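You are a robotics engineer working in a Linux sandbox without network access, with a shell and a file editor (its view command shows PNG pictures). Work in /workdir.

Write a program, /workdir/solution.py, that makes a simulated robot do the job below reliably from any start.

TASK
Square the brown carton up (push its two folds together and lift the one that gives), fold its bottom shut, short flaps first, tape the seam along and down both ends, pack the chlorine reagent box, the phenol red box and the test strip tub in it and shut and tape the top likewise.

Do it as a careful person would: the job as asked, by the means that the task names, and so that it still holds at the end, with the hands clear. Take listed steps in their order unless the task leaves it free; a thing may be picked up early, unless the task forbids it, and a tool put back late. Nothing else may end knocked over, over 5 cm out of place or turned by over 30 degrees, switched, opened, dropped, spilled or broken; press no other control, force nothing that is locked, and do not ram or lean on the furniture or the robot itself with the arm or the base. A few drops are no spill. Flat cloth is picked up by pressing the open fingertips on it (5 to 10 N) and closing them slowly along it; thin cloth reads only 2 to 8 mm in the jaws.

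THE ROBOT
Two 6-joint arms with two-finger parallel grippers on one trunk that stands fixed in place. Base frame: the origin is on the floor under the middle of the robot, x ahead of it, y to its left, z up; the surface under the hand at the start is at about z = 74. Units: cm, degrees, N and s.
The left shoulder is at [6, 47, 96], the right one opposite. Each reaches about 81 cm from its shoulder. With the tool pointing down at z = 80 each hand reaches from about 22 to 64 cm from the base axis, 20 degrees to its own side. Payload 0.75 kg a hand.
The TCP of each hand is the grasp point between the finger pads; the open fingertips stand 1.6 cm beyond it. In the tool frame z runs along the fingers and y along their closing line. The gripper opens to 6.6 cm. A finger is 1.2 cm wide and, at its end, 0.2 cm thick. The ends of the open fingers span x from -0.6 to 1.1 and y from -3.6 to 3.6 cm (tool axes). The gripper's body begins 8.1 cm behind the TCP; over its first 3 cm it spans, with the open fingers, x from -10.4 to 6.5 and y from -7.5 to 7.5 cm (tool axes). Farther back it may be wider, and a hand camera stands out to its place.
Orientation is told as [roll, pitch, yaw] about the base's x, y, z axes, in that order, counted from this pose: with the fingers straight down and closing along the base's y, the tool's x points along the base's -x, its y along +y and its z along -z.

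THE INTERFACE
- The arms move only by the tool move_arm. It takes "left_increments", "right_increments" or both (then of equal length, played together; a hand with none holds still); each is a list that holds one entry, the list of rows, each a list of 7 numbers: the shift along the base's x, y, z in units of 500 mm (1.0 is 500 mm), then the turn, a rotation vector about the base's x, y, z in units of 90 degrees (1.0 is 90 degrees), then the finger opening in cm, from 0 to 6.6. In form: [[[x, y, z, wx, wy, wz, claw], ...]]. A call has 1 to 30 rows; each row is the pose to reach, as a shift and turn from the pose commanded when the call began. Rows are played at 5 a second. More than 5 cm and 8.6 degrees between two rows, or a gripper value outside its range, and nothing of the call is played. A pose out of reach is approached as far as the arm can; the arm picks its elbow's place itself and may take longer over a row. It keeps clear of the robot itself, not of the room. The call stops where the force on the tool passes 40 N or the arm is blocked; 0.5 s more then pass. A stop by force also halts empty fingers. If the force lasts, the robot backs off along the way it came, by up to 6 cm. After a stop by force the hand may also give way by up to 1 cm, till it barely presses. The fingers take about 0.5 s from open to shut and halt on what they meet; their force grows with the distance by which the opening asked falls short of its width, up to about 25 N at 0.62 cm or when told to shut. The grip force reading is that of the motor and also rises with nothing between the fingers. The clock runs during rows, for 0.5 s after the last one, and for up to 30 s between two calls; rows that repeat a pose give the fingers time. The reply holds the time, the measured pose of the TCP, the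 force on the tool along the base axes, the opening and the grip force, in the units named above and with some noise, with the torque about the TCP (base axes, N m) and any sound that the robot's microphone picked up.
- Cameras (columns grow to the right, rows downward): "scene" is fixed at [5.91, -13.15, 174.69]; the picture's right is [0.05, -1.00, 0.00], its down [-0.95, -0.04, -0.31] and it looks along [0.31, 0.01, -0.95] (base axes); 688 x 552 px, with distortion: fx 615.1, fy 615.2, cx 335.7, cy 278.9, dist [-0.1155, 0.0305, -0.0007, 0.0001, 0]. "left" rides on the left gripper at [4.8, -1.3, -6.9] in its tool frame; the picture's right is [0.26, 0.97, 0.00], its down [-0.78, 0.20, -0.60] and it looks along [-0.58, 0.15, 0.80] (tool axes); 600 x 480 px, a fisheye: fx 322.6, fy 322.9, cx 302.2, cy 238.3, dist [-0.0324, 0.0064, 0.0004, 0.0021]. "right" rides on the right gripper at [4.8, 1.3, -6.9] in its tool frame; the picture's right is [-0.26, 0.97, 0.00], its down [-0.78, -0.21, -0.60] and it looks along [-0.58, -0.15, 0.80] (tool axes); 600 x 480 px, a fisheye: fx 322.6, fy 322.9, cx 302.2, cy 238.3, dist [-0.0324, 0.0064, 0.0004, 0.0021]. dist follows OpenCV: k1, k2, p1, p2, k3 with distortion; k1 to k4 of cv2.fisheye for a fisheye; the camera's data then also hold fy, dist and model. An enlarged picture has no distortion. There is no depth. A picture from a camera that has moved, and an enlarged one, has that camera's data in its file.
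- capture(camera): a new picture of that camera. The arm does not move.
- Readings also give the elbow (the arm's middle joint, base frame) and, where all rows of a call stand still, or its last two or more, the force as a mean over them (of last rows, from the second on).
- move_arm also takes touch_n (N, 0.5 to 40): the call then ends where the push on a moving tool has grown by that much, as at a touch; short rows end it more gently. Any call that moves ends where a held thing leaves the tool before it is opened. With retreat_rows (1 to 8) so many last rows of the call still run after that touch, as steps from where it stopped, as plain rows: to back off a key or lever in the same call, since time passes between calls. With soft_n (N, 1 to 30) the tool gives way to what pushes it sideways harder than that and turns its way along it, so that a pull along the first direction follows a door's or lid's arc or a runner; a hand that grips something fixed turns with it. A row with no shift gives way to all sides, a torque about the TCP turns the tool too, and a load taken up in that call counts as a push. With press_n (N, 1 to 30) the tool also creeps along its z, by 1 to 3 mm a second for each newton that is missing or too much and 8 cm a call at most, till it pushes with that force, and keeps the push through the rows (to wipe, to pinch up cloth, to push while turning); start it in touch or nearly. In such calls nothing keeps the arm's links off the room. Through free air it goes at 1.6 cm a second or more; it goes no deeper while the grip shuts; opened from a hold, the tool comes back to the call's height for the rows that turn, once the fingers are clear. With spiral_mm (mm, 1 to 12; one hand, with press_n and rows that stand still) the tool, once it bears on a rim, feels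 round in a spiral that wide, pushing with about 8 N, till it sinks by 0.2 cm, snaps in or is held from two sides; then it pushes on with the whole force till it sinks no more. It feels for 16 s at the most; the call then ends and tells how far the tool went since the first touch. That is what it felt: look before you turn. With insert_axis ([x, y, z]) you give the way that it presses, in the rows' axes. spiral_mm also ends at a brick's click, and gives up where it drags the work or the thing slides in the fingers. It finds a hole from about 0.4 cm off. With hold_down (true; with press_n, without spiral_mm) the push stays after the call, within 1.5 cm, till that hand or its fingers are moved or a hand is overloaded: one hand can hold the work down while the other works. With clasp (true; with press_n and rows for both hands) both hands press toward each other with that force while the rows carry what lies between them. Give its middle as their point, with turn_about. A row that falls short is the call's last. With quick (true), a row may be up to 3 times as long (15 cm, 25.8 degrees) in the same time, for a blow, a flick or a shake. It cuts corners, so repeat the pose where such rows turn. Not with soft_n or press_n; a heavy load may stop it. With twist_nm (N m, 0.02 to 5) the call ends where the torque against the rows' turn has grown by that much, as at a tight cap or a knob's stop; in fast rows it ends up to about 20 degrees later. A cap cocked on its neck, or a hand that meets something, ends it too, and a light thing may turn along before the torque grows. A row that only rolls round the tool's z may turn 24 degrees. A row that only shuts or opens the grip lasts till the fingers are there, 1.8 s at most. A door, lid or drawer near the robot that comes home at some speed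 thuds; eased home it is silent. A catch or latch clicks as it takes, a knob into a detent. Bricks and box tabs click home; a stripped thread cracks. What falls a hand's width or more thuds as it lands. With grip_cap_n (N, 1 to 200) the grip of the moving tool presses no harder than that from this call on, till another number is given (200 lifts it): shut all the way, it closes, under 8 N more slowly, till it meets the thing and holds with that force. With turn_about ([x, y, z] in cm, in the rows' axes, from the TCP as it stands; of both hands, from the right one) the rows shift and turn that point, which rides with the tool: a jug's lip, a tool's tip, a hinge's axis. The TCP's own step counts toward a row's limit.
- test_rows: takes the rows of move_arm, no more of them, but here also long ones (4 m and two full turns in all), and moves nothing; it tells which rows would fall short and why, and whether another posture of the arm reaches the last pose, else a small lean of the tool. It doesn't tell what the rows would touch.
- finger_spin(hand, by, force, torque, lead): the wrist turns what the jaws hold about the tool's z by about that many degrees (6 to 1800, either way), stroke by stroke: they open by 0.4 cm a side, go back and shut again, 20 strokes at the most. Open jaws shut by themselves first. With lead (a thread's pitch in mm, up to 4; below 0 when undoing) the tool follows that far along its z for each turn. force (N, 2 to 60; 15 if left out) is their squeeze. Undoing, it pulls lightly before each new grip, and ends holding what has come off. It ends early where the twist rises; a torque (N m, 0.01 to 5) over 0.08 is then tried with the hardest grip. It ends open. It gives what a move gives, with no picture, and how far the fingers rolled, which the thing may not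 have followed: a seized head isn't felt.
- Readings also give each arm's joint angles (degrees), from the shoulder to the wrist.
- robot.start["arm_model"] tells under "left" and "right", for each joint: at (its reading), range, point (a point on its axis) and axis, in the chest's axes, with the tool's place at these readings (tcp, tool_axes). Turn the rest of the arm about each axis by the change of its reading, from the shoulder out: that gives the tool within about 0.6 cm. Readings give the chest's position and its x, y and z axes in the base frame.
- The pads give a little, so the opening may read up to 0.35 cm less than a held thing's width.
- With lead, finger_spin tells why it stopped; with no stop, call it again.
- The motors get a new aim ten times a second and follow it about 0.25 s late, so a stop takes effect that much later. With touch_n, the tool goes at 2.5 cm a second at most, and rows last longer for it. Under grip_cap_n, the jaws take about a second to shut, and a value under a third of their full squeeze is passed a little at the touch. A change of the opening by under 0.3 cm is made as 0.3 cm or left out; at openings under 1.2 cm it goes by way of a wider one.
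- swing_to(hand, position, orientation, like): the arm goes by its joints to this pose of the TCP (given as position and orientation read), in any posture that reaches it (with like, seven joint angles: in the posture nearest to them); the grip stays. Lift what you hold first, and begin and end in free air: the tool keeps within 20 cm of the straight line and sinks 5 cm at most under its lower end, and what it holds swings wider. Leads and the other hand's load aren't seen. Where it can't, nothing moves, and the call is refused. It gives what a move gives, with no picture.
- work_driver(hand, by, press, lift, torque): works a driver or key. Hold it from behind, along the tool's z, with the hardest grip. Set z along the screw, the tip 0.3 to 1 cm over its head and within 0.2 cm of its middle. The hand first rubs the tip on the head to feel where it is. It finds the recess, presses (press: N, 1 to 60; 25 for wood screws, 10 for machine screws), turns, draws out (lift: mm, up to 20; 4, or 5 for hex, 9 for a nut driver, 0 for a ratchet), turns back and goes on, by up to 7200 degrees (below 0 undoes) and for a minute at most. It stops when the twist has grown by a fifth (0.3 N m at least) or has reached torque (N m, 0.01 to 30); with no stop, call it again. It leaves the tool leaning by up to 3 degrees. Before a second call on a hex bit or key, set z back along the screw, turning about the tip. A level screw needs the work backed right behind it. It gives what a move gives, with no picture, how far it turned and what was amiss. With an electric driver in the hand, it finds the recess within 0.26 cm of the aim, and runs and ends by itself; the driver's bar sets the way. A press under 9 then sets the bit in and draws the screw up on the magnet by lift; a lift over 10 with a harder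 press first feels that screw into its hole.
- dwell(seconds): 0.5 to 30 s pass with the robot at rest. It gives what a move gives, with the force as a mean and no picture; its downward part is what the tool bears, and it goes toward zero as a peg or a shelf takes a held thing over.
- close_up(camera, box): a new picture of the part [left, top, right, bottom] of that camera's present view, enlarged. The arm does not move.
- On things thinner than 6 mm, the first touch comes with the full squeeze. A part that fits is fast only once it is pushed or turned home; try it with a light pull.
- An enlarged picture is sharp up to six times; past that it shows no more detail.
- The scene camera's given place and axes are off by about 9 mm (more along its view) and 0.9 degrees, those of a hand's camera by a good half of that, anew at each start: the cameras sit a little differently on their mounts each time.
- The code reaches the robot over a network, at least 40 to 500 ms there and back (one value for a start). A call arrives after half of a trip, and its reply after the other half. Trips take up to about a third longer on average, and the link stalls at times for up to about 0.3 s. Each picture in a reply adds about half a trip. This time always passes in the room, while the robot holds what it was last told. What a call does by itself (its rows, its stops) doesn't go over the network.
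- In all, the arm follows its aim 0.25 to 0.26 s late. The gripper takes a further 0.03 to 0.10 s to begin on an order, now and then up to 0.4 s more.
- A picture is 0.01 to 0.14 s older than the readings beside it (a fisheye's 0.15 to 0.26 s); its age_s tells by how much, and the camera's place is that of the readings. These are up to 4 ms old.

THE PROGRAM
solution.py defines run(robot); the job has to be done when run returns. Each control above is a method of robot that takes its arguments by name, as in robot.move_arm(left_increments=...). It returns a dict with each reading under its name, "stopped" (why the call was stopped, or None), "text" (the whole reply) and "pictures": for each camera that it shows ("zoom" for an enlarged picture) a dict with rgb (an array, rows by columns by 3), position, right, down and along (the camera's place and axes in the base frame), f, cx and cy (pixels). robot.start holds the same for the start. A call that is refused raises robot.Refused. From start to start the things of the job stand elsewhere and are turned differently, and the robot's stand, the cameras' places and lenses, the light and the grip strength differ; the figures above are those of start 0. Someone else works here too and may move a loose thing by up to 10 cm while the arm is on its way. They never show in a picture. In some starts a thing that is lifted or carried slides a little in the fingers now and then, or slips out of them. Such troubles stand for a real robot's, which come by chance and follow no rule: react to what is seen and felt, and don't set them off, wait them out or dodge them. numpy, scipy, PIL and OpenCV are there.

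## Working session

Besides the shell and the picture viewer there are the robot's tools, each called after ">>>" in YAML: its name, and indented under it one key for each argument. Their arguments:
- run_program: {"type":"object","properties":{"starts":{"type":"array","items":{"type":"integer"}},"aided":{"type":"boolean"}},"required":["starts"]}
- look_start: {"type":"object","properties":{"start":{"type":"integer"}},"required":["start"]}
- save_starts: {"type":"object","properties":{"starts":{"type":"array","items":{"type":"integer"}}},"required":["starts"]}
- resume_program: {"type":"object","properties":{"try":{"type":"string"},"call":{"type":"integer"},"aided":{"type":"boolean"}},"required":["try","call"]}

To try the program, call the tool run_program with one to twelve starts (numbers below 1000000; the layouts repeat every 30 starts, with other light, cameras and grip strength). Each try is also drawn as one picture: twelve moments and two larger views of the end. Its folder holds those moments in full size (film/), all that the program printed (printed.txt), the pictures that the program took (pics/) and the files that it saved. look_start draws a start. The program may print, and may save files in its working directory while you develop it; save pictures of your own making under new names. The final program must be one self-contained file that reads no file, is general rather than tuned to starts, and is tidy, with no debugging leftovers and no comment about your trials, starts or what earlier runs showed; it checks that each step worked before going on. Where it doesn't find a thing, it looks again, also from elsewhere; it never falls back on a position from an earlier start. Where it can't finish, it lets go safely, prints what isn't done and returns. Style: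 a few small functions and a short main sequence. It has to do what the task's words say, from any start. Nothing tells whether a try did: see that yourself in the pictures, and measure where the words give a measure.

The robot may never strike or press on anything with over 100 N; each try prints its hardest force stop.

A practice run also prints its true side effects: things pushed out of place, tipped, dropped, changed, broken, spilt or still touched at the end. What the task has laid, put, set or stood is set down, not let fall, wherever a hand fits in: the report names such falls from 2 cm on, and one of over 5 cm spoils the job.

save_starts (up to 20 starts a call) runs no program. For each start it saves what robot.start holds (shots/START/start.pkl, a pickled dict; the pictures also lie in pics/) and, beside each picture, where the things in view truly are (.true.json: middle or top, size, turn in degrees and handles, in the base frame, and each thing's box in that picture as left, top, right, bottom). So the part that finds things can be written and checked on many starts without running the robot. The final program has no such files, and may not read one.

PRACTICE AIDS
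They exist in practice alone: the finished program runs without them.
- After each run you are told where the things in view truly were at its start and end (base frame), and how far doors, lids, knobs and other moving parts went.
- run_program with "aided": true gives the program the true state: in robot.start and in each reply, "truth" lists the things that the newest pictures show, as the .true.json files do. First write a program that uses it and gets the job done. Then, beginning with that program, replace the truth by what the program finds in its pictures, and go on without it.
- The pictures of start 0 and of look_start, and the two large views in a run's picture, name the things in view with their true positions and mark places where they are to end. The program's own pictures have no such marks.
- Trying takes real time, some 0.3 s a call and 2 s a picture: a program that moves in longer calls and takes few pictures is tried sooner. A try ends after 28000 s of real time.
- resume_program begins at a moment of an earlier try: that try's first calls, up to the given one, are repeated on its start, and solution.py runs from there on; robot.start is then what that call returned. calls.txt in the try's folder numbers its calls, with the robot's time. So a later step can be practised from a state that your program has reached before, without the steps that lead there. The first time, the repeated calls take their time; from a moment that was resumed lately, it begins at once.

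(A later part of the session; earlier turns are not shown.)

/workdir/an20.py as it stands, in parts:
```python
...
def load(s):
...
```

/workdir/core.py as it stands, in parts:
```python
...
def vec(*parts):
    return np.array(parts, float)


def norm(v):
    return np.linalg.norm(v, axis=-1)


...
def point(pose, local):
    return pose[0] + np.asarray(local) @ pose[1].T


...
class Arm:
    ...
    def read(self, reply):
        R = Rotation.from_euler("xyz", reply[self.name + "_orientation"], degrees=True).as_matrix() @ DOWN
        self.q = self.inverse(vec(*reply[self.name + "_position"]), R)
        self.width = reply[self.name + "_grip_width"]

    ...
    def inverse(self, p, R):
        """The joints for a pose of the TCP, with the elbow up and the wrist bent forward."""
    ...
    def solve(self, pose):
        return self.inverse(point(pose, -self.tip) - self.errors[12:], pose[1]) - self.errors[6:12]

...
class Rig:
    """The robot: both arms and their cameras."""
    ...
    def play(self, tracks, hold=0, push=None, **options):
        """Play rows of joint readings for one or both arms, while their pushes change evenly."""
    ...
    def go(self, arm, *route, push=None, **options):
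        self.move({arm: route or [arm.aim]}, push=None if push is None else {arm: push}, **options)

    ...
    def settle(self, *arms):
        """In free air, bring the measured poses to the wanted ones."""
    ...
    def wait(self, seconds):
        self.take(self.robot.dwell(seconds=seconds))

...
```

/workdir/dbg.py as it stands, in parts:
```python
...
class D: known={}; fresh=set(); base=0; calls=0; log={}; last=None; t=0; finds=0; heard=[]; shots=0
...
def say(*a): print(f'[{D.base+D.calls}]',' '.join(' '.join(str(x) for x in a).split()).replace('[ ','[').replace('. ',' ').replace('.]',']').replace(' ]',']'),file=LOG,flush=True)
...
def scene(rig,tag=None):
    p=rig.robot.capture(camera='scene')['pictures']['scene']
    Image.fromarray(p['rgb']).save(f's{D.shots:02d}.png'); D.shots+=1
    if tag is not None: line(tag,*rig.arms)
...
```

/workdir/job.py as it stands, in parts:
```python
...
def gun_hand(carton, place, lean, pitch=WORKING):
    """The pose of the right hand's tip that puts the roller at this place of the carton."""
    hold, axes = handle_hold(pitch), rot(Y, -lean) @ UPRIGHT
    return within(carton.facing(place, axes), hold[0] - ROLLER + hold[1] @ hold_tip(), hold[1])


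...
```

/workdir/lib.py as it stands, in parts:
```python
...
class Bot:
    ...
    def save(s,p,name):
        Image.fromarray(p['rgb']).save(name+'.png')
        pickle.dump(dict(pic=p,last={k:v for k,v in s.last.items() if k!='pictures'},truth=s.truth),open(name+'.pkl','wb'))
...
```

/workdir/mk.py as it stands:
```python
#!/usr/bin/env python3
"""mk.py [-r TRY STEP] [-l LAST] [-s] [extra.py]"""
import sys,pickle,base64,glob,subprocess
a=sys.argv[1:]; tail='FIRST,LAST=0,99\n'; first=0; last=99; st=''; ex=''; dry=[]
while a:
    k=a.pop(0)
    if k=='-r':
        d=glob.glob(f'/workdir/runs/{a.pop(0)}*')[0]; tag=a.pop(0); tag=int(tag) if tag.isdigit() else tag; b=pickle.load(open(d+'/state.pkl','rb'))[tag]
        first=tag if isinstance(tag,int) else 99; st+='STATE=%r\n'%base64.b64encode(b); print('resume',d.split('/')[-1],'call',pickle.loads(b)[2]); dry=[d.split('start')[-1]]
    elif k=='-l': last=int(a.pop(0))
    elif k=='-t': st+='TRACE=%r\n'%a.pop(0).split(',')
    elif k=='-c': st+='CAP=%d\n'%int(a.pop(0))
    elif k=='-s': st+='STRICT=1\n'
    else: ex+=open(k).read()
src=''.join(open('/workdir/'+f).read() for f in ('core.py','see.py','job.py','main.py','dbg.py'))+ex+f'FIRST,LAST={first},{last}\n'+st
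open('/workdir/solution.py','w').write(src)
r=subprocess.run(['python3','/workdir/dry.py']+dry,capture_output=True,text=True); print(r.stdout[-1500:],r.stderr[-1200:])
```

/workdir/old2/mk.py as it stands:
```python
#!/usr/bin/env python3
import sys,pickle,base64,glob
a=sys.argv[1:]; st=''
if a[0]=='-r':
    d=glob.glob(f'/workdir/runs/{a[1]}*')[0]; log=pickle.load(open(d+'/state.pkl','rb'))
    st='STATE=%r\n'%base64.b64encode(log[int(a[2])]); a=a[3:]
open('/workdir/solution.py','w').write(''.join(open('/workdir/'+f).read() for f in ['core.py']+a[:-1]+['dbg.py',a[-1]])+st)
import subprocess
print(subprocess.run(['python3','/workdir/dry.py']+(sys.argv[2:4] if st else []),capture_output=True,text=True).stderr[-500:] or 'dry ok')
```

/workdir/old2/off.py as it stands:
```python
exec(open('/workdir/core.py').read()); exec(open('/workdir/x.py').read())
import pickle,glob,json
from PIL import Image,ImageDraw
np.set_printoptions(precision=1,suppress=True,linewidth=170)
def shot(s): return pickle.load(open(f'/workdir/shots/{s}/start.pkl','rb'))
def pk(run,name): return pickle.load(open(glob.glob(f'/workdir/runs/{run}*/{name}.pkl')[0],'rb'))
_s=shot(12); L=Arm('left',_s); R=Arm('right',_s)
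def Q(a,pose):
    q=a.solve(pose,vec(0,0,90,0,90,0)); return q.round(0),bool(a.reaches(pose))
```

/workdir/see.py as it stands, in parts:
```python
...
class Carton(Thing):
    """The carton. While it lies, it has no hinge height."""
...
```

```bash
cd /workdir && cat > an28.py <<'E'
from off import *
exec(open('/workdir/job.py').read())
st=pickle.loads(pickle.load(open('runs/078_start12/state.pkl','rb'))['set'])
R.__dict__.update(st[0][1]); c=Carton(); c.__dict__.update(st[0][3]); print(c.x,c.hinge,R.errors.round(1))
print(st[3]['text'])
for cx,cy in ((c.x[0],c.x[1]),(39,-3),(37,-5),(36,-6)):
  c.x[:2]=cx,cy
  for h in (17.7,10.5):
    c.hinge=h
    print(cx,cy,h)
    for s,z,le in ((15,-5.5,9),(12.5,-5.5,9),(12.5,0,9),(10.8,2.3,12),(-10.6,1.2,12),(-11.5,2.1,55),(-13,-5.5,55)):
        P=gun_hand(c,(s,0,z),le); q=R.solve(P); w=point(P,-R.tip)
        print('   ',s,z,le,q.round(0),'tcp',w.round(1))
E
python3 an28.py
```

```text
[ 39.76  -0.45 -92.72  88.    88.    90.    90.  ] 17.7 [-0.8 -0.3  0.4 -0.1 -0.4 -0.1  0.7 -0.3 -0.  -2.2  1.2 -2.4 -0.4  0.1 -0.2]
clock: 654.8
left_position: [31.04, -0.79, 94.08]
left_orientation: [1.6, 21.4, 175.7]
left_force: [1.2, 0.0, 5.9]
left_ft_torque: [-0.07, -0.08, -0.04]
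left_grip_width: 4.81
left_grip_force: 0.1
left_joint angles: [69.1, 31.0, 0.0, 70.6, -20.0, 68.6, -109.8]
left_elbow: [13.32, 27.82, 118.69]
right_position: [55.72, -14.19, 107.83]
right_orientation: [155.8, 76.2, 61.0]
right_force: [-11.3, -3.7, -2.6]
right_ft_torque: [0.22, 0.08, 0.08]
right_grip_width: 2.17
right_grip_force: 30.2
right_joint angles: [15.5, 37.4, 0.0, 77.6, 110.1, 78.2, 54.9]
right_elbow: [28.1, -40.9, 116.2]
right joints allow a turn about the tool's z of: [120.0, -230.0]
chest position: [-0.02, 0.02, 96.01]
chest axes: [[1.0, 0.0, 0.0], [0.0, 1.0, 0.0], [0.0, 0.0, 1.0]]
39.75919905803158 -0.4524623118036502 17.7
    15 -5.5 9 [ 28.  52.  56. 114.  65.  58.] tcp [ 54.8  -0.4 105.1]
    12.5 -5.5 9 [ 30.  47.  65. 117.  66.  53.] tcp [ 52.3  -0.2 105.1]
    12.5 0 9 [ 30.  43.  62. 113.  63.  61.] tcp [ 52.3  -0.2 110.6]
    10.8 2.3 12 [ 31.  37.  68. 114.  62.  57.] tcp [ 49.6  -0.1 112.9]
    -10.6 1.2 12 [ 51.  10. 114. 137.  57.  28.] tcp [ 28.2   0.9 111.8]
    -11.5 2.1 55 [ 67.   6. 127. 147.  55. -28.] tcp [ 14.7   1.5 106.9]
    -13 -5.5 55 [ 70.  18. 131. 154.  68. -39.] tcp [13.2  1.6 99.3]
39.75919905803158 -0.4524623118036502 10.5
    15 -5.5 9 [ 28.  59.  57. 117.  68.  50.] tcp [54.8 -0.4 97.9]
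    12.5 -5.5 9 [ 30.  54.  66. 119.  69.  45.] tcp [52.3 -0.2 97.9]
    12.5 0 9 [ 30.  48.  66. 117.  66.  51.] tcp [ 52.3  -0.2 103.4]
    10.8 2.3 12 [ 31.  42.  73. 118.  66.  47.] tcp [ 49.6  -0.1 105.7]
    -10.6 1.2 12 [ 51.  19. 117. 141.  66.  18.] tcp [ 28.2   0.9 104.6]
    -11.5 2.1 55 [ 67.  18. 130. 151.  67. -37.] tcp [14.7  1.5 99.7]
    -13 -5.5 55 [ 70.  32. 129. 156.  79. -45.] tcp [13.2  1.6 92.1]
39 -3 17.7
    15 -5.5 9 [ 26.  47.  64. 115.  68.  55.] tcp [ 54.   -2.9 105.1]
    12.5 -5.5 9 [ 28.  43.  73. 117.  69.  50.] tcp [ 51.5  -2.8 105.1]
    12.5 0 9 [ 28.  39.  70. 114.  66.  58.] tcp [ 51.5  -2.8 110.6]
    10.8 2.3 12 [ 29.  33.  75. 114.  65.  54.] tcp [ 48.8  -2.7 112.9]
    -10.6 1.2 12 [ 49.   7. 119. 136.  59.  27.] tcp [ 27.5  -1.7 111.8]
    -11.5 2.1 55 [ 67.   2. 133. 147.  57. -29.] tcp [ 14.   -1.  106.9]
    -13 -5.5 55 [ 70.  15. 136. 154.  70. -40.] tcp [12.5 -0.9 99.3]
39 -3 10.5
    15 -5.5 9 [ 26.  55.  65. 117.  72.  47.] tcp [54.  -2.9 97.9]
    12.5 -5.5 9 [ 28.  50.  74. 119.  72.  42.] tcp [51.5 -2.8 97.9]
    12.5 0 9 [ 28.  45.  73. 117.  70.  48.] tcp [ 51.5  -2.8 103.4]
    10.8 2.3 12 [ 29.  38.  80. 118.  69.  44.] tcp [ 48.8  -2.7 105.7]
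    -10.6 1.2 12 [ 49.  16. 123. 140.  69.  17.] tcp [ 27.5  -1.7 104.6]
    -11.5 2.1 55 [ 67.  15. 135. 151.  70. -38.] tcp [14.  -1.  99.7]
    -13 -5.5 55 [ 70.  31. 135. 156.  82. -47.] tcp [12.5 -0.9 92.1]
37 -5 17.7
    15 -5.5 9 [ 25.  42.  75. 116.  71.  50.] tcp [ 52.   -4.9 105.1]
    12.5 -5.5 9 [ 27.  38.  82. 117.  71.  46.] tcp [ 49.5  -4.8 105.1]
    12.5 0 9 [ 27.  33.  79. 115.  68.  54.] tcp [ 49.5  -4.8 110.6]
    10.8 2.3 12 [ 28.  28.  84. 115.  67.  51.] tcp [ 46.8  -4.7 112.9]
    -10.6 1.2 12 [ 50.   2. 125. 137.  60.  26.] tcp [ 25.5  -3.7 111.8]
    -11.5 2.1 55 [ 69.  -2. 138. 150.  57. -31.] tcp [ 12.   -3.  106.9]
    -13 -5.5 55 [ 73.  13. 142. 157.  72. -42.] tcp [10.5 -2.9 99.3]
37 -5 10.5
    15 -5.5 9 [ 25.  50.  76. 118.  75.  42.] tcp [52.  -4.9 97.9]
    12.5 -5.5 9 [ 27.  46.  83. 120.  75.  38.] tcp [49.5 -4.8 97.9]
    12.5 0 9 [ 27.  40.  83. 118.  72.  44.] tcp [ 49.5  -4.8 103.4]
    10.8 2.3 12 [ 28.  34.  89. 119.  72.  41.] tcp [ 46.8  -4.7 105.7]
    -10.6 1.2 12 [ 50.  12. 129. 141.  71.  15.] tcp [ 25.5  -3.7 104.6]
    -11.5 2.1 55 [ 69.  12. 141. 154.  71. -41.] tcp [12.  -3.  99.7]
    -13 -5.5 55 [ 73.  29. 140. 158.  86. -49.] tcp [10.5 -2.9 92.1]
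36 -6 17.7
    15 -5.5 9 [ 25.  40.  79. 116.  72.  48.] tcp [ 51.   -5.9 105.1]
    12.5 -5.5 9 [ 26.  36.  86. 118.  73.  45.] tcp [ 48.5  -5.8 105.1]
    12.5 0 9 [ 26.  31.  84. 115.  69.  52.] tcp [ 48.5  -5.8 110.6]
    10.8 2.3 12 [ 28.  25.  88. 115.  68.  50.] tcp [ 45.8  -5.7 112.9]
    -10.6 1.2 12 [ 50.  -0. 128. 137.  60.  25.] tcp [ 24.5  -4.7 111.8]
    -11.5 2.1 55 [ 71.  -4. 140. 152.  57. -32.] tcp [ 11.   -4.  106.9]
    -13 -5.5 55 [ 74.  11. 144. 159.  73. -44.] tcp [ 9.5 -3.9 99.3]
36 -6 10.5
    15 -5.5 9 [ 25.  47.  80. 118.  76.  40.] tcp [51.  -5.9 97.9]
    12.5 -5.5 9 [ 26.  44.  87. 120.  77.  36.] tcp [48.5 -5.8 97.9]
    12.5 0 9 [ 26.  38.  87. 118.  74.  43.] tcp [ 48.5  -5.8 103.4]
    10.8 2.3 12 [ 28.  32.  93. 119.  73.  39.] tcp [ 45.8  -5.7 105.7]
    -10.6 1.2 12 [ 50.  11. 132. 142.  71.  14.] tcp [ 24.5  -4.7 104.6]
    -11.5 2.1 55 [ 71.  11. 143. 155.  72. -42.] tcp [11.  -4.  99.7]
    -13 -5.5 55 [ 74.  29. 143. 160.  87. -50.] tcp [ 9.5 -3.9 92.1]
```

```bash
cd /workdir && ls runs/078_start12/film; cat > x2.py <<'E'
_take=Rig.take
def take(rig,reply):
    say('F',np.round(reply['right_force']),'T',reply['right_ft_torque'],'q',np.round(reply['right_joint angles'],1),'want',rig.right.joints.round(1),'trim',rig.right.trim.round(1))
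    _take(rig,reply)
Rig.take=take
def extra(rig,carton,items,gun):
    L,R=rig.arms
    def roller(along, height, lean): return gun_hand(carton, (along, 0, height), lean)
    rig.go(R, roller(15, -5.5, 9), speed=1.5, hold=1)
    rig.settle(R)
    scene(rig,'a')
    try: rig.go(R, roller(13.8, -5.5, 9), speed=0.6)
    except Trouble: pass
    say(D.last['text']); scene(rig,'b')
    for k in range(3): rig.wait(1)
E
python3 mk.py -r 078 set -s -c 30 x2.py
```

```text
00_577s.png
01_608s.png
02_618s.png
03_620s.png
04_626s.png
05_628s.png
06_632s.png
07_644s.png
08_646s.png
09_652s.png
10_658s.png
11_664s.png
resume 078_start12 call 340
12 dry ['[340] == end t=0']
 
```

>>> resume_program:
  try: "078_start12"
  call: 340
  aided: true

```text
start 12: the program ran to its end; ended at 669 s after 10 calls; force stops 1, the hardest at 40 N; side effects: test carton back bottom is still touched; test carton front bottom is still touched; test gun is still touched; picture: runs/079_start12/film.png
truly, at the start (base frame, cm): brown carton middle [36.0, -4.1, 74.2], turned -78.0 degrees; chlorine reagent box middle [42.6, 20.5, 75.7], turned -34.0 degrees; brown carton inside top [31.6, -5.0, 81.8], turned -78.0 degrees; phenol red box middle [31.6, 26.9, 75.5], turned 141.0 degrees; test strip tub middle [55.7, 16.3, 76.2], turned -112.0 degrees; brown carton left bottom flap middle [26.9, -2.5, 74.8], turned to 0.0 degrees (shut 90.0, open 0.0); brown carton left top flap middle [43.5, 1.1, 74.8], turned to 0.0 degrees (shut 90.0, open 0.0); brown carton front bottom flap middle [27.3, -6.0, 74.2], turned to 0.0 degrees (shut 90.0, open 0.0); brown carton left wall middle [35.2, -0.7, 74.8], turned to 2.0 degrees (shut 90.0, open 0.0); brown carton back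 bottom flap middle [30.5, -20.6, 75.1], turned to 0.0 degrees (shut 90.0, open 0.0); brown carton back wall middle [39.2, -18.7, 75.1], turned to 178.0 degrees (shut 90.0, open 0.0); brown carton front top flap middle [44.7, -2.2, 74.2], turned to 0.0 degrees (shut 90.0, open 0.0); brown carton back top flap middle [47.9, -16.8, 75.1], turned to 0.0 degrees (shut 90.0, open 0.0)
truly, at the end (base frame, cm): brown carton middle [41.1, 7.3, 86.6], turned 179.0 degrees; chlorine reagent box middle [27.8, 16.3, 75.7], turned 0.0 degrees; brown carton inside top [40.9, -0.4, 91.1], turned 179.0 degrees; phenol red box middle [27.8, 26.1, 75.5], turned -180.0 degrees; test strip tub middle [55.7, 19.0, 76.2], turned -113.0 degrees; brown carton right bottom flap middle [33.2, -0.3, 91.4], turned to 89.5 degrees (shut 90.0, open 0.0); blue tape gun middle [56.9, -0.9, 97.3], turned 5.0 degrees; brown carton right wall middle [29.4, -0.1, 86.6], turned to 87.8 degrees (shut 90.0, open 0.0); brown carton back bottom flap middle [40.2, -4.2, 92.1], turned to 84.4 degrees (shut 90.0, open 0.0); brown carton front bottom flap middle [41.0, 3.5, 92.2], turned to 83.2 degrees (shut 90.0, open 0.0); brown carton left bottom flap middle [48.0, -0.4, 91.4], turned to 89.5 degrees (shut 90.0, open 0.0); brown carton back wall middle [40.1, -8.0, 86.6], turned to 92.2 degrees (shut 90.0, open 0.0); brown carton left wall middle [51.8, -0.7, 86.6], turned to 87.8 degrees (shut 90.0, open 0.0); brown carton right top flap middle [29.4, -0.1, 78.2], turned to -0.0 degrees (shut 90.0, open 0.0); brown carton front top flap middle [41.1, 7.2, 77.8], turned to 1.3 degrees (shut 90.0, open 0.0); brown carton left top flap middle [51.8, -0.7, 78.2], turned to 0.3 degrees (shut 90.0, open 0.0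)
truly, parts that move: brown carton left bottom flap turns from 90 (shut) to 0 (open) degrees: 0 at the start, 0 to 90 on the way, 89.5 at the end; brown carton left top flap turns from 90 (shut) to 0 (open) degrees: 0 at the start, 0 to 0.3 on the way, 0.3 at the end; brown carton front bottom flap turns from 90 (shut) to 0 (open) degrees: 0 at the start, 0 to 90.3 on the way, 83.2 at the end; brown carton left wall turns from 90 (shut) to 0 (open) degrees: 2 at the start, 2 to 87.8 on the way, 87.8 at the end; brown carton back bottom flap turns from 90 (shut) to 0 (open) degrees: 0 at the start, 0 to 90.3 on the way, 84.4 at the end; brown carton back wall turns from 90 (shut) to 0 (open) degrees: 178 at the start, 91.5 to 178 on the way, 92.2 at the end; brown carton front top flap turns from 90 (shut) to 0 (open) degrees: 0 at the start, 0 to 2.5 on the way, 1.3 at the end; brown carton back top flap turns from 90 (shut) to 0 (open) degrees: 0 at the start, -0.5 to 1.9 on the way, 0.7 at the end
```

```bash
cd /workdir && cat runs/079_start12/log.txt | cut -c1-330 | grep -v '^\[[0-9]*\] a \|^\[[0-9]*\] b '; grep 'clock' runs/079_start12/log.txt | cut -c1-1800
```

```text
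[340] == end t=655
[341] F [-14 -9 -2] T [0.04, -0.02, 0.3] q [28.5 51.4 0 56.1 113.7 64.8 57.8] want [28.2 51.7 55.9 114 65 58.1] trim [-0 0 -0 0 -0 -0]
[342] F [-12 -6 -2] T [-0.27, 0.11, -0.16] q [28.2 52 0 55.4 114 64.8 58.3] want [28.2 51.7 55.9 114 65 58.1] trim [-0.1 0.4 -0.2 0.4 0.1 0.2]
[343] F [2 2 -9] T [0.01, 0.18, -0.2] q [28.1 52 0 56.1 114.2 65.1 58.1] want [28.2 51.7 55.9 114 65 58.1] trim [-0.1 0.2 -0 0.4 0.3 -0]
[344] F [5 2 -10] T [0.15, 0.16, 0.0] q [28.2 52 0 55.7 114.2 65.1 58.1] want [28.2 51.7 55.9 114 65 58.1] trim [-0.1 -0.1 -0.1 0.3 0.3 -0]
[346] STOP stopped in row 2 (right hand): the force on the tool passed its limit at 40 N (the readings are from after the stop); the commande
[346] F [-4 -2 -3] T [0.25, 0.08, 0.14] q [28.9 52 0 60.2 114.9 65.4 56.3] want [28.9 49.3 60.7 115.2 65.3 55.5] trim [-0.1 -0.1 -0.1 0.3 0.3 -0]
[346] clock: 663.5 left_position: [31.06, -0.76, 94.14] left_orientation: [1.7, 21.5, 175.7] left_force: [-0.2, -2.6, 4.5] left_ft_torque: [0.18, -0.01, 0.1] left_grip_width: 4.83 left_grip_force: 0.5 left_joint angles: [69.1, 30.9, 0.0, 70.6, -20.1, 68.7, -109.8] left_elbow: [13.3, 27.82, 118.7] right_position: [55.5, -0.86, 10
[348] F [-3 -2 -2] T [0.26, 0.15, 0.12] q [28.9 52 0 60.2 114.8 65.4 56.3] want [28.9 51.9 60.4 114.9 65.4 56.3] trim [0 0 0 0 0 0]
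[349] F [-2 -1 -3] T [0.22, 0.1, 0.13] q [28.9 52 0 60.2 114.8 65.4 56.3] want [28.9 51.9 60.4 114.9 65.4 56.3] trim [0 0 0 0 0 0]
[350] F [-2 -1 -2] T [0.17, 0.07, 0.07] q [28.9 52.1 0 60.3 114.8 65.3 56.3] want [28.9 51.9 60.4 114.9 65.4 56.3] trim [0 0 0 0 0 0]
[346] clock: 663.5 left_position: [31.06, -0.76, 94.14] left_orientation: [1.7, 21.5, 175.7] left_force: [-0.2, -2.6, 4.5] left_ft_torque: [0.18, -0.01, 0.1] left_grip_width: 4.83 left_grip_force: 0.5 left_joint angles: [69.1, 30.9, 0.0, 70.6, -20.1, 68.7, -109.8] left_elbow: [13.3, 27.82, 118.7] right_position: [55.5, -0.86, 102.34] right_orientation: [167.4, 78.4, 73.3] right_force: [-3.5, -2.1, -2.6] right_ft_torque: [0.25, 0.08, 0.14] right_grip_width: 2.17 right_grip_force: 30.3 right_joint angles: [28.9, 52.0, 0.0, 60.2, 114.9, 65.4, 56.3] right_elbow: [29.89, -33.8, 109.79] right joints allow a turn about the tool's z of: [120.0, -230.0] chest position: [-0.02, 0.02, 96.01] chest axes: [[1.0, 0.0, 0.0], [0.0, 1.0, 0.0], [0.0, 0.0, 1.0]] stops so far: 1, the hardest at 40 N stopped in row 2 (right hand): the force on the tool passed its limit at 40 N (the readings are from after the stop); the commanded pose is now the measured one
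```

```bash
cd /workdir && cat > x2.py <<'E'
def extra(rig,carton,items,gun):
    L,R=rig.arms
    def to(q,n,hold=2):
        try: rig.play({R:np.linspace(R.joints,q,n+1)[1:]},hold)
        except Trouble: pass
    def rep(t):
        say(t,'F',np.round(D.last['right_force']),round(norm(vec(*D.last['right_force']))),'q',R.q[1:3].round(1),'want',R.joints[1:3].round(1),'cmd',R.inverse(*R.command)[1:3].round(1))
    to(vec(-20,30,85,114,65,58),14)
    for q2,q3 in ((33,80),(38,75),(42,70),(45,68),(48,64),(51,58),(55,66),(50,75),(58,75)):
        q=vec(-20,q2,q3,114,65,58)
        to(q,5); rep('out')
        to(q+vec(0,-2.4,4.8,0,0,0),2); rep('   in')
        to(q,3); to(q+vec(0,-3,0,0,0,0),6); rep('   up')
        to(vec(-20,30,95,114,65,58),10) if q2>44 else 0
E
python3 mk.py -r 078 set -s -c 90 x2.py
```

```text
resume 078_start12 call 340
12 dry ['[340] == end t=0']
 
```

>>> resume_program:
  try: "078_start12"
  call: 340
  aided: true

```text
start 12: the program ran to its end; ended at 742 s after 43 calls; force stops 3, the hardest at 40 N; side effects: test carton back bottom is still touched; test carton front bottom is still touched; test gun is still touched; picture: runs/080_start12/film.png
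truly, at the start (base frame, cm): brown carton middle [36.0, -4.1, 74.2], turned -78.0 degrees; chlorine reagent box middle [42.6, 20.5, 75.7], turned -34.0 degrees; brown carton inside top [31.6, -5.0, 81.8], turned -78.0 degrees; phenol red box middle [31.6, 26.9, 75.5], turned 141.0 degrees; test strip tub middle [55.7, 16.3, 76.2], turned -112.0 degrees; brown carton left bottom flap middle [26.9, -2.5, 74.8], turned to 0.0 degrees (shut 90.0, open 0.0); brown carton left top flap middle [43.5, 1.1, 74.8], turned to 0.0 degrees (shut 90.0, open 0.0); brown carton front bottom flap middle [27.3, -6.0, 74.2], turned to 0.0 degrees (shut 90.0, open 0.0); brown carton left wall middle [35.2, -0.7, 74.8], turned to 2.0 degrees (shut 90.0, open 0.0); brown carton back bottom flap middle [30.5, -20.6, 75.1], turned to 0.0 degrees (shut 90.0, open 0.0); brown carton back wall middle [39.2, -18.7, 75.1], turned to 178.0 degrees (shut 90.0, open 0.0); brown carton front top flap middle [44.7, -2.2, 74.2], turned to 0.0 degrees (shut 90.0, open 0.0); brown carton back top flap middle [47.9, -16.8, 75.1], turned to 0.0 degrees (shut 90.0, open 0.0)
truly, at the end (base frame, cm): brown carton middle [41.1, 7.2, 86.6], turned 179.0 degrees; chlorine reagent box middle [27.8, 16.3, 75.7], turned 0.0 degrees; brown carton inside top [40.9, -0.5, 91.1], turned 179.0 degrees; phenol red box middle [27.8, 26.1, 75.5], turned -180.0 degrees; test strip tub middle [55.7, 19.0, 76.2], turned -113.0 degrees; brown carton right bottom flap middle [33.2, -0.4, 91.4], turned to 89.4 degrees (shut 90.0, open 0.0); blue tape gun middle [63.9, -51.0, 98.7], turned 170.0 degrees; brown carton right wall middle [29.4, -0.2, 86.6], turned to 87.8 degrees (shut 90.0, open 0.0); brown carton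 back bottom flap middle [40.2, -4.4, 92.5], turned to 78.0 degrees (shut 90.0, open 0.0); brown carton front bottom flap middle [41.0, 3.5, 92.6], turned to 76.7 degrees (shut 90.0, open 0.0); brown carton back wall middle [40.1, -8.1, 86.6], turned to 92.2 degrees (shut 90.0, open 0.0); brown carton left bottom flap middle [48.0, -0.5, 91.4], turned to 89.3 degrees (shut 90.0, open 0.0); brown carton back top flap middle [40.1, -8.0, 77.8], turned to 1.5 degrees (shut 90.0, open 0.0); brown carton left wall middle [51.8, -0.8, 86.6], turned to 87.8 degrees (shut 90.0, open 0.0); brown carton left top flap middle [51.8, -0.8, 78.2], turned to 0.3 degrees (shut 90.0, open 0.0); leaflet middle [71.4, -14.1, 87.3], turned -91.0 degrees
truly, parts that move: brown carton left bottom flap turns from 90 (shut) to 0 (open) degrees: 0 at the start, 0 to 89.6 on the way, 89.3 at the end; brown carton left top flap turns from 90 (shut) to 0 (open) degrees: 0 at the start, 0 to 0.3 on the way, 0.3 at the end; brown carton front bottom flap turns from 90 (shut) to 0 (open) degrees: 0 at the start, 0 to 85.4 on the way, 76.7 at the end; brown carton left wall turns from 90 (shut) to 0 (open) degrees: 2 at the start, 2 to 87.8 on the way, 87.8 at the end; brown carton back bottom flap turns from 90 (shut) to 0 (open) degrees: 0 at the start, 0 to 86.5 on the way, 78 at the end; brown carton back wall turns from 90 (shut) to 0 (open) degrees: 178 at the start, 92.2 to 178 on the way, 92.2 at the end; brown carton front top flap turns from 90 (shut) to 0 (open) degrees: 0 at the start, 0 to 0 on the way, 0 at the end; brown carton back top flap turns from 90 (shut) to 0 (open) degrees: 0 at the start, 0 to 1.5 on the way, 1.5 at the end
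```

```bash
cd /workdir && cat runs/080_start12/log.txt | cut -c1-130
```

```text
[340] == end t=655
[342] out F [-11 4 -3] 12 q [32.7 80] want [33 80] cmd [32.3 78.8]
[343] in F [14 -5 -8] 17 q [31 84.5] want [30.6 84.8] cmd [28.2 84.4]
[345] up F [4 -2 -9] 10 q [30.2 79.8] want [30 80] cmd [27.6 78.7]
[346] out F [-12 4 -3] 13 q [37.6 75.4] want [38 75] cmd [37.3 73.8]
[347] in F [14 -6 -8] 17 q [35.9 79.7] want [35.6 79.8] cmd [33.1 79.4]
[349] up F [10 -5 -8] 14 q [35.1 74.8] want [35 75] cmd [32.5 73.7]
[350] out F [-12 5 -3] 13 q [41.9 69.9] want [42 70] cmd [41.2 68.8]
[351] in F [13 -6 -9] 17 q [39.6 75.1] want [39.6 74.8] cmd [37 74.4]
[353] up F [6 -2 -9] 11 q [39.4 69.8] want [39 70] cmd [36.4 68.7]
[354] out F [-9 3 -1] 10 q [44.5 68.3] want [45 68] cmd [44.2 66.8]
[355] in F [26 -10 -17] 33 q [44.4 72.9] want [42.6 72.8] cmd [40 72.4]
[357] up F [4 -1 -9] 10 q [42.5 67.7] want [42 68] cmd [39.3 66.7]
[359] out F [-13 5 -2] 14 q [47.6 64.2] want [48 64] cmd [47.2 62.8]
[360] in F [24 -8 -17] 30 q [47.4 69.1] want [45.6 68.8] cmd [42.9 68.4]
[362] up F [20 -7 -18] 27 q [47.6 63.9] want [45 64] cmd [42.3 62.7]
[363] STOP stopped in row 2 (right hand): the force on the tool passed its limit at 40 N (the readings are from after the stop); t
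[364] out F [-14 6 -1] 15 q [50.8 56.5] want [51 58] cmd [50.2 56.7]
[365] in F [33 -12 -17] 39 q [50.7 61.6] want [48.6 62.8] cmd [45.8 62.4]
[367] up F [23 -7 -18] 30 q [50.7 55.7] want [48 58] cmd [45.2 56.7]
[368] STOP stopped in row 2 (right hand): the force on the tool passed its limit at 40 N (the readings are from after the stop); t
[369] out F [1 -1 -2] 2 q [53.8 66.5] want [55 66] cmd [54.2 65.7]
[370] in F [26 -9 -19] 33 q [53.4 70.6] want [52.6 70.8] cmd [49.9 70.5]
[372] up F [14 -5 -17] 22 q [53.3 65.5] want [52 66] cmd [49.2 64.8]
[373] STOP stopped in row 3 (right hand): the force on the tool passed its limit at 40 N (the readings are from after the stop); t
[374] out F [26 -9 -20] 34 q [51.6 74] want [50 75] cmd [47.3 74.7]
[375] in F [17 -6 -19] 26 q [48.8 79.3] want [47.6 79.8] cmd [45 79.5]
[377] up F [6 -2 -10] 12 q [47.1 73.8] want [47 75] cmd [44.3 73.9]
[379] out F [-6 0 11] 12 q [55.9 74.7] want [58 75] cmd [57.3 74]
[380] in F [10 -5 -3] 12 q [53.7 79.1] want [55.6 79.8] cmd [53 79.5]
[382] up F [4 -2 -7] 8 q [54.2 74.4] want [55 75] cmd [52.3 73.9]
```

```bash
cd /workdir && ls runs | tr '\n' ' '; ls old2 | tr '\n' ' '; grep -l "rip" runs/*/log.txt runs/*/printed.txt 2>/dev/null | tr '\n' ' '
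```

```text
002_start1 004_start1 005_start1 006_start1 007_start12 008_start12 009_start12 010_start12 011_start12 012_start12 013_start12 014_start12 015_start12 016_start12 017_start12 018_start12 019_start12 020_start12 021_start12 022_start12 023_start12 023_start3 023_start7 024_start12 025_start12 026_start12 027_start12 028_start12 029_start12 030_start12 031_start12 032_start12 033_start12 034_start12 035_start12 036_start12 037_start12 038_start12 039_start12 040_start12 041_start12 042_start12 043_start12 044_start12 045_start12 046_start12 047_start12 048_start12 049_start12 050_start12 051_start12 052_start12 053_start12 054_start12 055_start12 056_start12 057_start12 058_start12 059_start12 060_start12 061_start12 062_start12 063_start12 064_start12 064_start14 064_start22 064_start3 065_start12 066_start12 066_start17 066_start28 066_start5 067_start12 067_start17 067_start28 068_start12 069_start12 069_start28 069_start5 070_start12 070_start28 070_start5 071_start12 071_start28 071_start5 072_start12 073_start12 074_start12 075_start12 076_start12 077_start12 078_start12 079_start12 080_start12 an10.py an11.py an12.py an13.py an14.py an15.py an16.py an17.py an18.py an4.py an5.py an6.py an7.py an8.py an9.py core.py dbg.py dry.py e20.py e21.py e22.py e23.py e24.py e25.py e26.py e27.py e28.py e29.py e30.py e31.py e32.py e33.py e34.py e35.py e36.py e37.py e38.py e39.py e40.py e41.py e42.py e43.py e44.py e45.py mk.py off.py see.py x.py runs/079_start12/log.txt runs/004_start1/printed.txt runs/013_start12/printed.txt runs/018_start12/printed.txt runs/021_start12/printed.txt runs/024_start12/printed.txt runs/034_start12/printed.txt runs/043_start12/printed.txt runs/048_start12/printed.txt runs/057_start12/printed.txt runs/058_start12/printed.txt runs/059_start12/printed.txt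 runs/061_start12/printed.txt runs/062_start12/printed.txt runs/063_start12/printed.txt runs/065_start12/printed.txt 
```

```bash
cd /workdir && for r in 057 058 059 061 062 063; do echo "## $r $(grep -c '' runs/${r}_start12/printed.txt) rips $(grep -c "'.*rip" runs/${r}_start12/printed.txt)"; done; cut -c1-200 runs/062_start12/printed.txt | head -60; cat old2/e43.py | head -70
```

```text
## 057 19 rips 3
## 058 17 rips 0
## 059 20 rips 7
## 061 25 rips 5
## 062 38 rips 3
## 063 26 rips 1
[367]  tip[-22.   -2.3   4.9] pitch 13 inplane 2 true roller [45.6 -0.6 97.2] tilt 90
[370] on ['365:snap'] ro[ 9.3 -0.1 93.4] F[0. 1. 2.] w2.17
[371] top lean60  ro[ 4.  -0.1 93.2] F[ 7.  7. -4.] w2.17
[375]  tip[-21.7  -2.2   5.1] pitch 14 inplane 2 true roller [45.7 -1.4 95.8] tilt 88
[378] on ['377:rip'] ro[ 9.4 -0.  93.3] F[-0. -0.  2.] w2.19
[379] top lean72  ro[ 4.1  0.  93. ] F[ 4.  7. -7.] w2.17
[383]  tip[-21.6  -1.8   5. ] pitch 14 inplane 2 true roller [46.1 -1.7 96.4] tilt 88
[386] on  ro[ 9.7 -0.3 93.4] F[0. 0. 2.] w2.17
[387] top lean84  ro[ 4.2 -0.1 93.3] F[ 4.  7. -7.] w2.17
[391]  tip[-21.6  -1.6   4.9] pitch 13 inplane 2 true roller [46.  -1.6 96.4] tilt 88
[394] on  ro[ 9.6  0.1 93.4] F[-2. -2.  3.] w2.17
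[395] top lean93  ro[ 4.1  0.  93.3] F[ 3.  5. -8.] w2.17
[401]  tip[-23.7   5.1   4.5] pitch 11 inplane 20 true roller [40.3 -2.6 91.4] tilt 93
[402] STOP stopped in row 5 (right hand): the arm was blocked; the commanded pose is now the measured one
[403] on ['397:rip, snap'] ro[ 2.7 -0.4 92.1] F[-1. -2. -6.] w2.79
[404] STOP stopped in row 18 (right hand): the arm was blocked; the commanded pose is now the measured one
[404] top lean-20 ['404:rip'] ro[ 1.6 -2.  91.1] F[-5. -5. -5.] w2.96
[405] STOP stopped in row 3 (right hand): the arm was blocked; the commanded pose is now the measured one
[407] STOP stopped in row 2 (right hand): the arm was blocked; the commanded pose is now the measured one
[408]  tip[-24.    7.6   3.3] pitch 8 inplane 24 true roller [40.3 -3.9 92.4] tilt 94
[410] on  ro[ 2.3 -0.8 94.2] F[19.  4.  1.] w2.93
[411] STOP stopped in row 7 (right hand): the arm was blocked; the commanded pose is now the measured one
[411] top lean-28  ro[ 3.3 -2.1 92.5] F[-8. -5. -5.] w2.94
[412] STOP stopped in row 3 (right hand): the arm was blocked; the commanded pose is now the measured one
[413]  ['413:snap'] ro[ -1.  -24.4 103.4] F[ 3.  0. -8.] w2.19
[]
Traceback (most recent call last):
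  File "solution.py", line 487, in run
    try: main(b,b.left,b.right)
         ~~~~^^^^^^^^^^^^^^^^^^
  File "solution.py", line 498, in main
    for dy in (-9,9): b.snap('left',at=np.array(t[0]['centre'])+Y*dy,half=110)
                                                ~^^^
IndexError: list index out of range
def main(b,L,R):
    M,Rz=b.mem['M']; w,u,_=Rz.T; b.mem['side']=4; ears(b); M[1]=-1.8
    gG(b,4.9,95.5,-5,push=0*Z); gG(b,14.5,95.5,12); retrue(b)
    for f in (4,6,8):
        gG(b,14,86.5,8); b.settle(R); retrue(b); gG(b,14,86.5,8); b.settle(R); b.bear(R,-w*2); s=gS(b)[0]; gl(b,'touch')
        b.play({R:R.rows_to()*4,L:L.rows_to()*4},push={R:-w*f,L:w*(f-3)-Z*18},hold=1); retrue(b)
        gG(b,s,86.5,8,hold=2); gl(b,'on'); retrue(b); b.line('',L)
        gG(b,s,91,8,speed=0.4,hold=1); gl(b,f'wall f{f}'); retrue(b)
        b.play({R:R.rows_to()*4,L:L.rows_to()*4},push={R:0*w,L:-Z*18},hold=1); gG(b,14.5,91,8)
    gG(b,14.5,97,15); gG(b,5,100,15,-25,speed=2); gl(b); lookfar(b)
```

```bash
cd /workdir && for r in 059 061; do echo "## $r"; cut -c1-200 runs/${r}_start12/printed.txt | head -30; done; sed -n '/^def gG/,/^def [a-fh-z]/p' runs/061_start12/solution.py | head -50
```

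```text
## 059
[278] ro[-9.7 -0.2 92.7] R[13.1 -3.6 110.3] e[-0.25 0.02 -0.35] F[1 6 5] w2.22 C[36.7, 6.6, 86.6] y-180 t90 W=88 bb=90 fb=90 ft=2 lb=90 rb=90
[279]  tip[-22.1  -0.1   2.5] pitch 7 inplane 8 true roller [27.6 -1.8 93.6] tilt 91
[285] left L[38.5 3.4 93.6] e[-0.04 0 0 ] F[2 -5 21] w2.01 C[36.7, 6.3, 86.6] y-180 t90 W=88 bb=90 bt=3 fb=90 lb=90 rb=90
[286] ['heard: rip'] ro[-11 -0.1 93.3] R[11.3 -3.6 110.2] e[0.09 0.07 -0.15] F[4 7 1] w2.24 C[36.7, 6.3, 86.6] y-180 t90 W=88 bb=90 bt=3 fb=90 lb=90 rb=90
[287]  tip[-22.    0.2   2. ] pitch 6 inplane 8 true roller [25.7 -1.9 93.6] tilt 90
[288] 30 ro[-11 -0.4 93.6] R[10.9 -3.6 110 ] e[0.59 -0.07 0 ] F[1 0 5] w2.24 C[36.7, 6.3, 86.6] y-180 t90 W=88 bb=90 bt=3 fb=90 lb=90 rb=90
[289] 60 ro[-11.1 -0.2 93.6] R[10.4 -3.5 109.6] e[0.7 0 0.2] F[1 0 4] w2.24 C[36.7, 6.3, 86.6] y-180 t90 W=88 bb=90 bt=3 fb=90 lb=90 rb=90
[290] 90 ro[-10.8 -0 93.6] R[10.2 -3.5 109.2] e[0.72 0.06 0.59] F[1 0 4] w2.24 C[36.7, 6.3, 86.6] y-180 t90 W=88 bb=90 bt=3 fb=90 lb=90 rb=90
False
[293] ['heard: rip'] ro[-6.2 -0.2 93.8] R[14.7 -3.6 109.2] e[-1.5 -0.11 0.59] F[-3 -6 1] w2.24 C[36.7, 6.3, 86.6] y-180 t90 W=88 bb=90 bt=3 fb=90 lb=90 rb=90
[294]  tip[-22.   -0.3   1.6] pitch 5 inplane 7 true roller [30.  -1.7 93.4] tilt 90
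[295] ['heard: rip'] ro[-3.5 0.2 92.8] R[16.3 -3.5 107.1] e[0.49 0.04 1.24] F[-2 1 6] w2.3 C[36.7, 6.3, 86.6] y-180 t90 W=88 bb=90 fb=90 lb=90 rb=90
[296]  tip[-22.    0.6   1.1] pitch 4 inplane 10 true roller [33.6 -1.5 93.5] tilt 90
[297] ['heard: rip'] ro[-2.7 0.3 90.6] R[16.7 -3.4 104.2] e[0.81 0.07 1.44] F[-1 1 8] w2.56 C[36.7, 6.3, 86.6] y-180 t90 W=88 bb=90 fb=90 lb=90 rb=90
[298]  tip[-21.6   4.1   1.7] pitch 5 inplane 18 true roller [35.8 -0.4 93.5] tilt 93
[301] ['heard: rip'] ro[-4 0.8 91.5] R[15 -3.4 104.5] e[0.17 0.15 1.75] F[3 5 2] w2.83 C[36.7, 6.3, 86.6] y-180 t90 W=88 bb=90 fb=90 lb=90 rb=90
[302] ['heard: rip'] ro[-7.1 0.7 92.2] R[15.4 -3.5 108.9] e[0.08 0.12 1.36] F[1 1 -2] w2.83 C[36.7, 6.3, 86.6] y-180 t90 W=88 bb=90 fb=90 lb=90 rb=90
[303] ['heard: rip'] ro[-8.8 0 99.7] R[19.8 -3.3 120.2] e[0.1 0.23 -0.14] F[1 3 -8] w2.2 C[36.7, 6.3, 86.6] y-180 t90 W=88 bb=90 fb=90 lb=90 rb=90
[304] ['heard: snap'] ro[-0.1 -25.1 102.1] R[35.9 -28.4 124.1] e[0.01 0 0.16] F[-7 2 -8] w2.19 C[36.7, 6.3, 86.6] y-180 t90 W=88 bb=90 fb=90 lb=90 rb=90
[307] left off ro[-0.1 -25.1 102.2] R[36 -28.4 124.1] e[0.04 0 0.17] F[-6 1 -7] w2.17 C[36.7, 6.3, 86.6] y-180 t90 W=88 bb=90 fb=90 lb=90 rb=90
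## 061
[315]  tip[-23.4  -4.2   2.6] pitch 7 inplane -3 true roller [ 37.6 -23.8 100.5] tilt 94
[325] left L[28.3 -1.5 93.6] e[-0.27 0.05 -0 ] F[1 -5 23] C[36.7, 5.9, 86.6] y-179 t90 W=88 bb=90 bt=5 fb=90 ft=-4 lb=90 rb=90
[331]  tip[-23.1  -3.5   3.7] pitch 10 inplane -0 true roller [46.2 -0.3 95. ] tilt 90
[339] top f1.5 lean10 ['338:rip'] ro[ 4.6 -0.1 93.5] F[10.  6. -0.] w2.2
[345] top f3 lean10 ['345:rip'] ro[ 4.7 -0.  93.5] F[11.  7.  1.] w2.19
[351] top f5 lean10 ['349:rip', '351:rip, rip'] ro[ 4.8 -0.3 93.5] F[11.  6.  3.] w2.19
[357] top f8 lean10 ['355:rip', '357:rip'] ro[ 5.1 -0.3 93.4] F[9. 6. 4.] w2.17
[361] top f8 lean-10 ['360:rip', '361:rip, rip'] ro[ 4.9 -0.4 94. ] F[13.  8.  6.] w2.17
Traceback (most recent call last):
  File "solution.py", line 487, in run
    try: main(b,b.left,b.right)
         ~~~~^^^^^^^^^^^^^^^^^^
  File "solution.py", line 496, in main
    b.go(R,*gP(b,9,94.2,le),speed=1,push=0*Z); b.settle(R); b.bear(R,-Z*f); z=gS(b)[1]
    ~~~~^^^^^^^^^^^^^^^^^^^^^^^^^^^^^^^^^^^^^
  File "solution.py", line 238, in go
    return self.play({arm: arm.rows_to(p, R, grip, speed)}, push=push, **options)
           ~~~~~~~~~^^^^^^^^^^^^^^^^^^^^^^^^^^^^^^^^^^^^^^^^^^^^^^^^^^^^^^^^^^^^^
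  File "solution.py", line 451, in play
    raise Exception(f'unreachable {arm.name} {p} {q}')
Exception: unreachable right [ 55.05  -1.06 115.61] [ 27.62  56.83  11.24  71.55  71.46 133.82]
```

```bash
cd /workdir && python3 -c "
from PIL import Image
im=Image.open('runs/078_start12/film.png'); print(im.size); w,h=im.size
im.crop((0,int(h*0.55),w,h)).convert('RGB').resize((1280,int(1280*h*0.45/w))).save('v/m.jpg',quality=90)"
```

```text
(1280, 1000)
```

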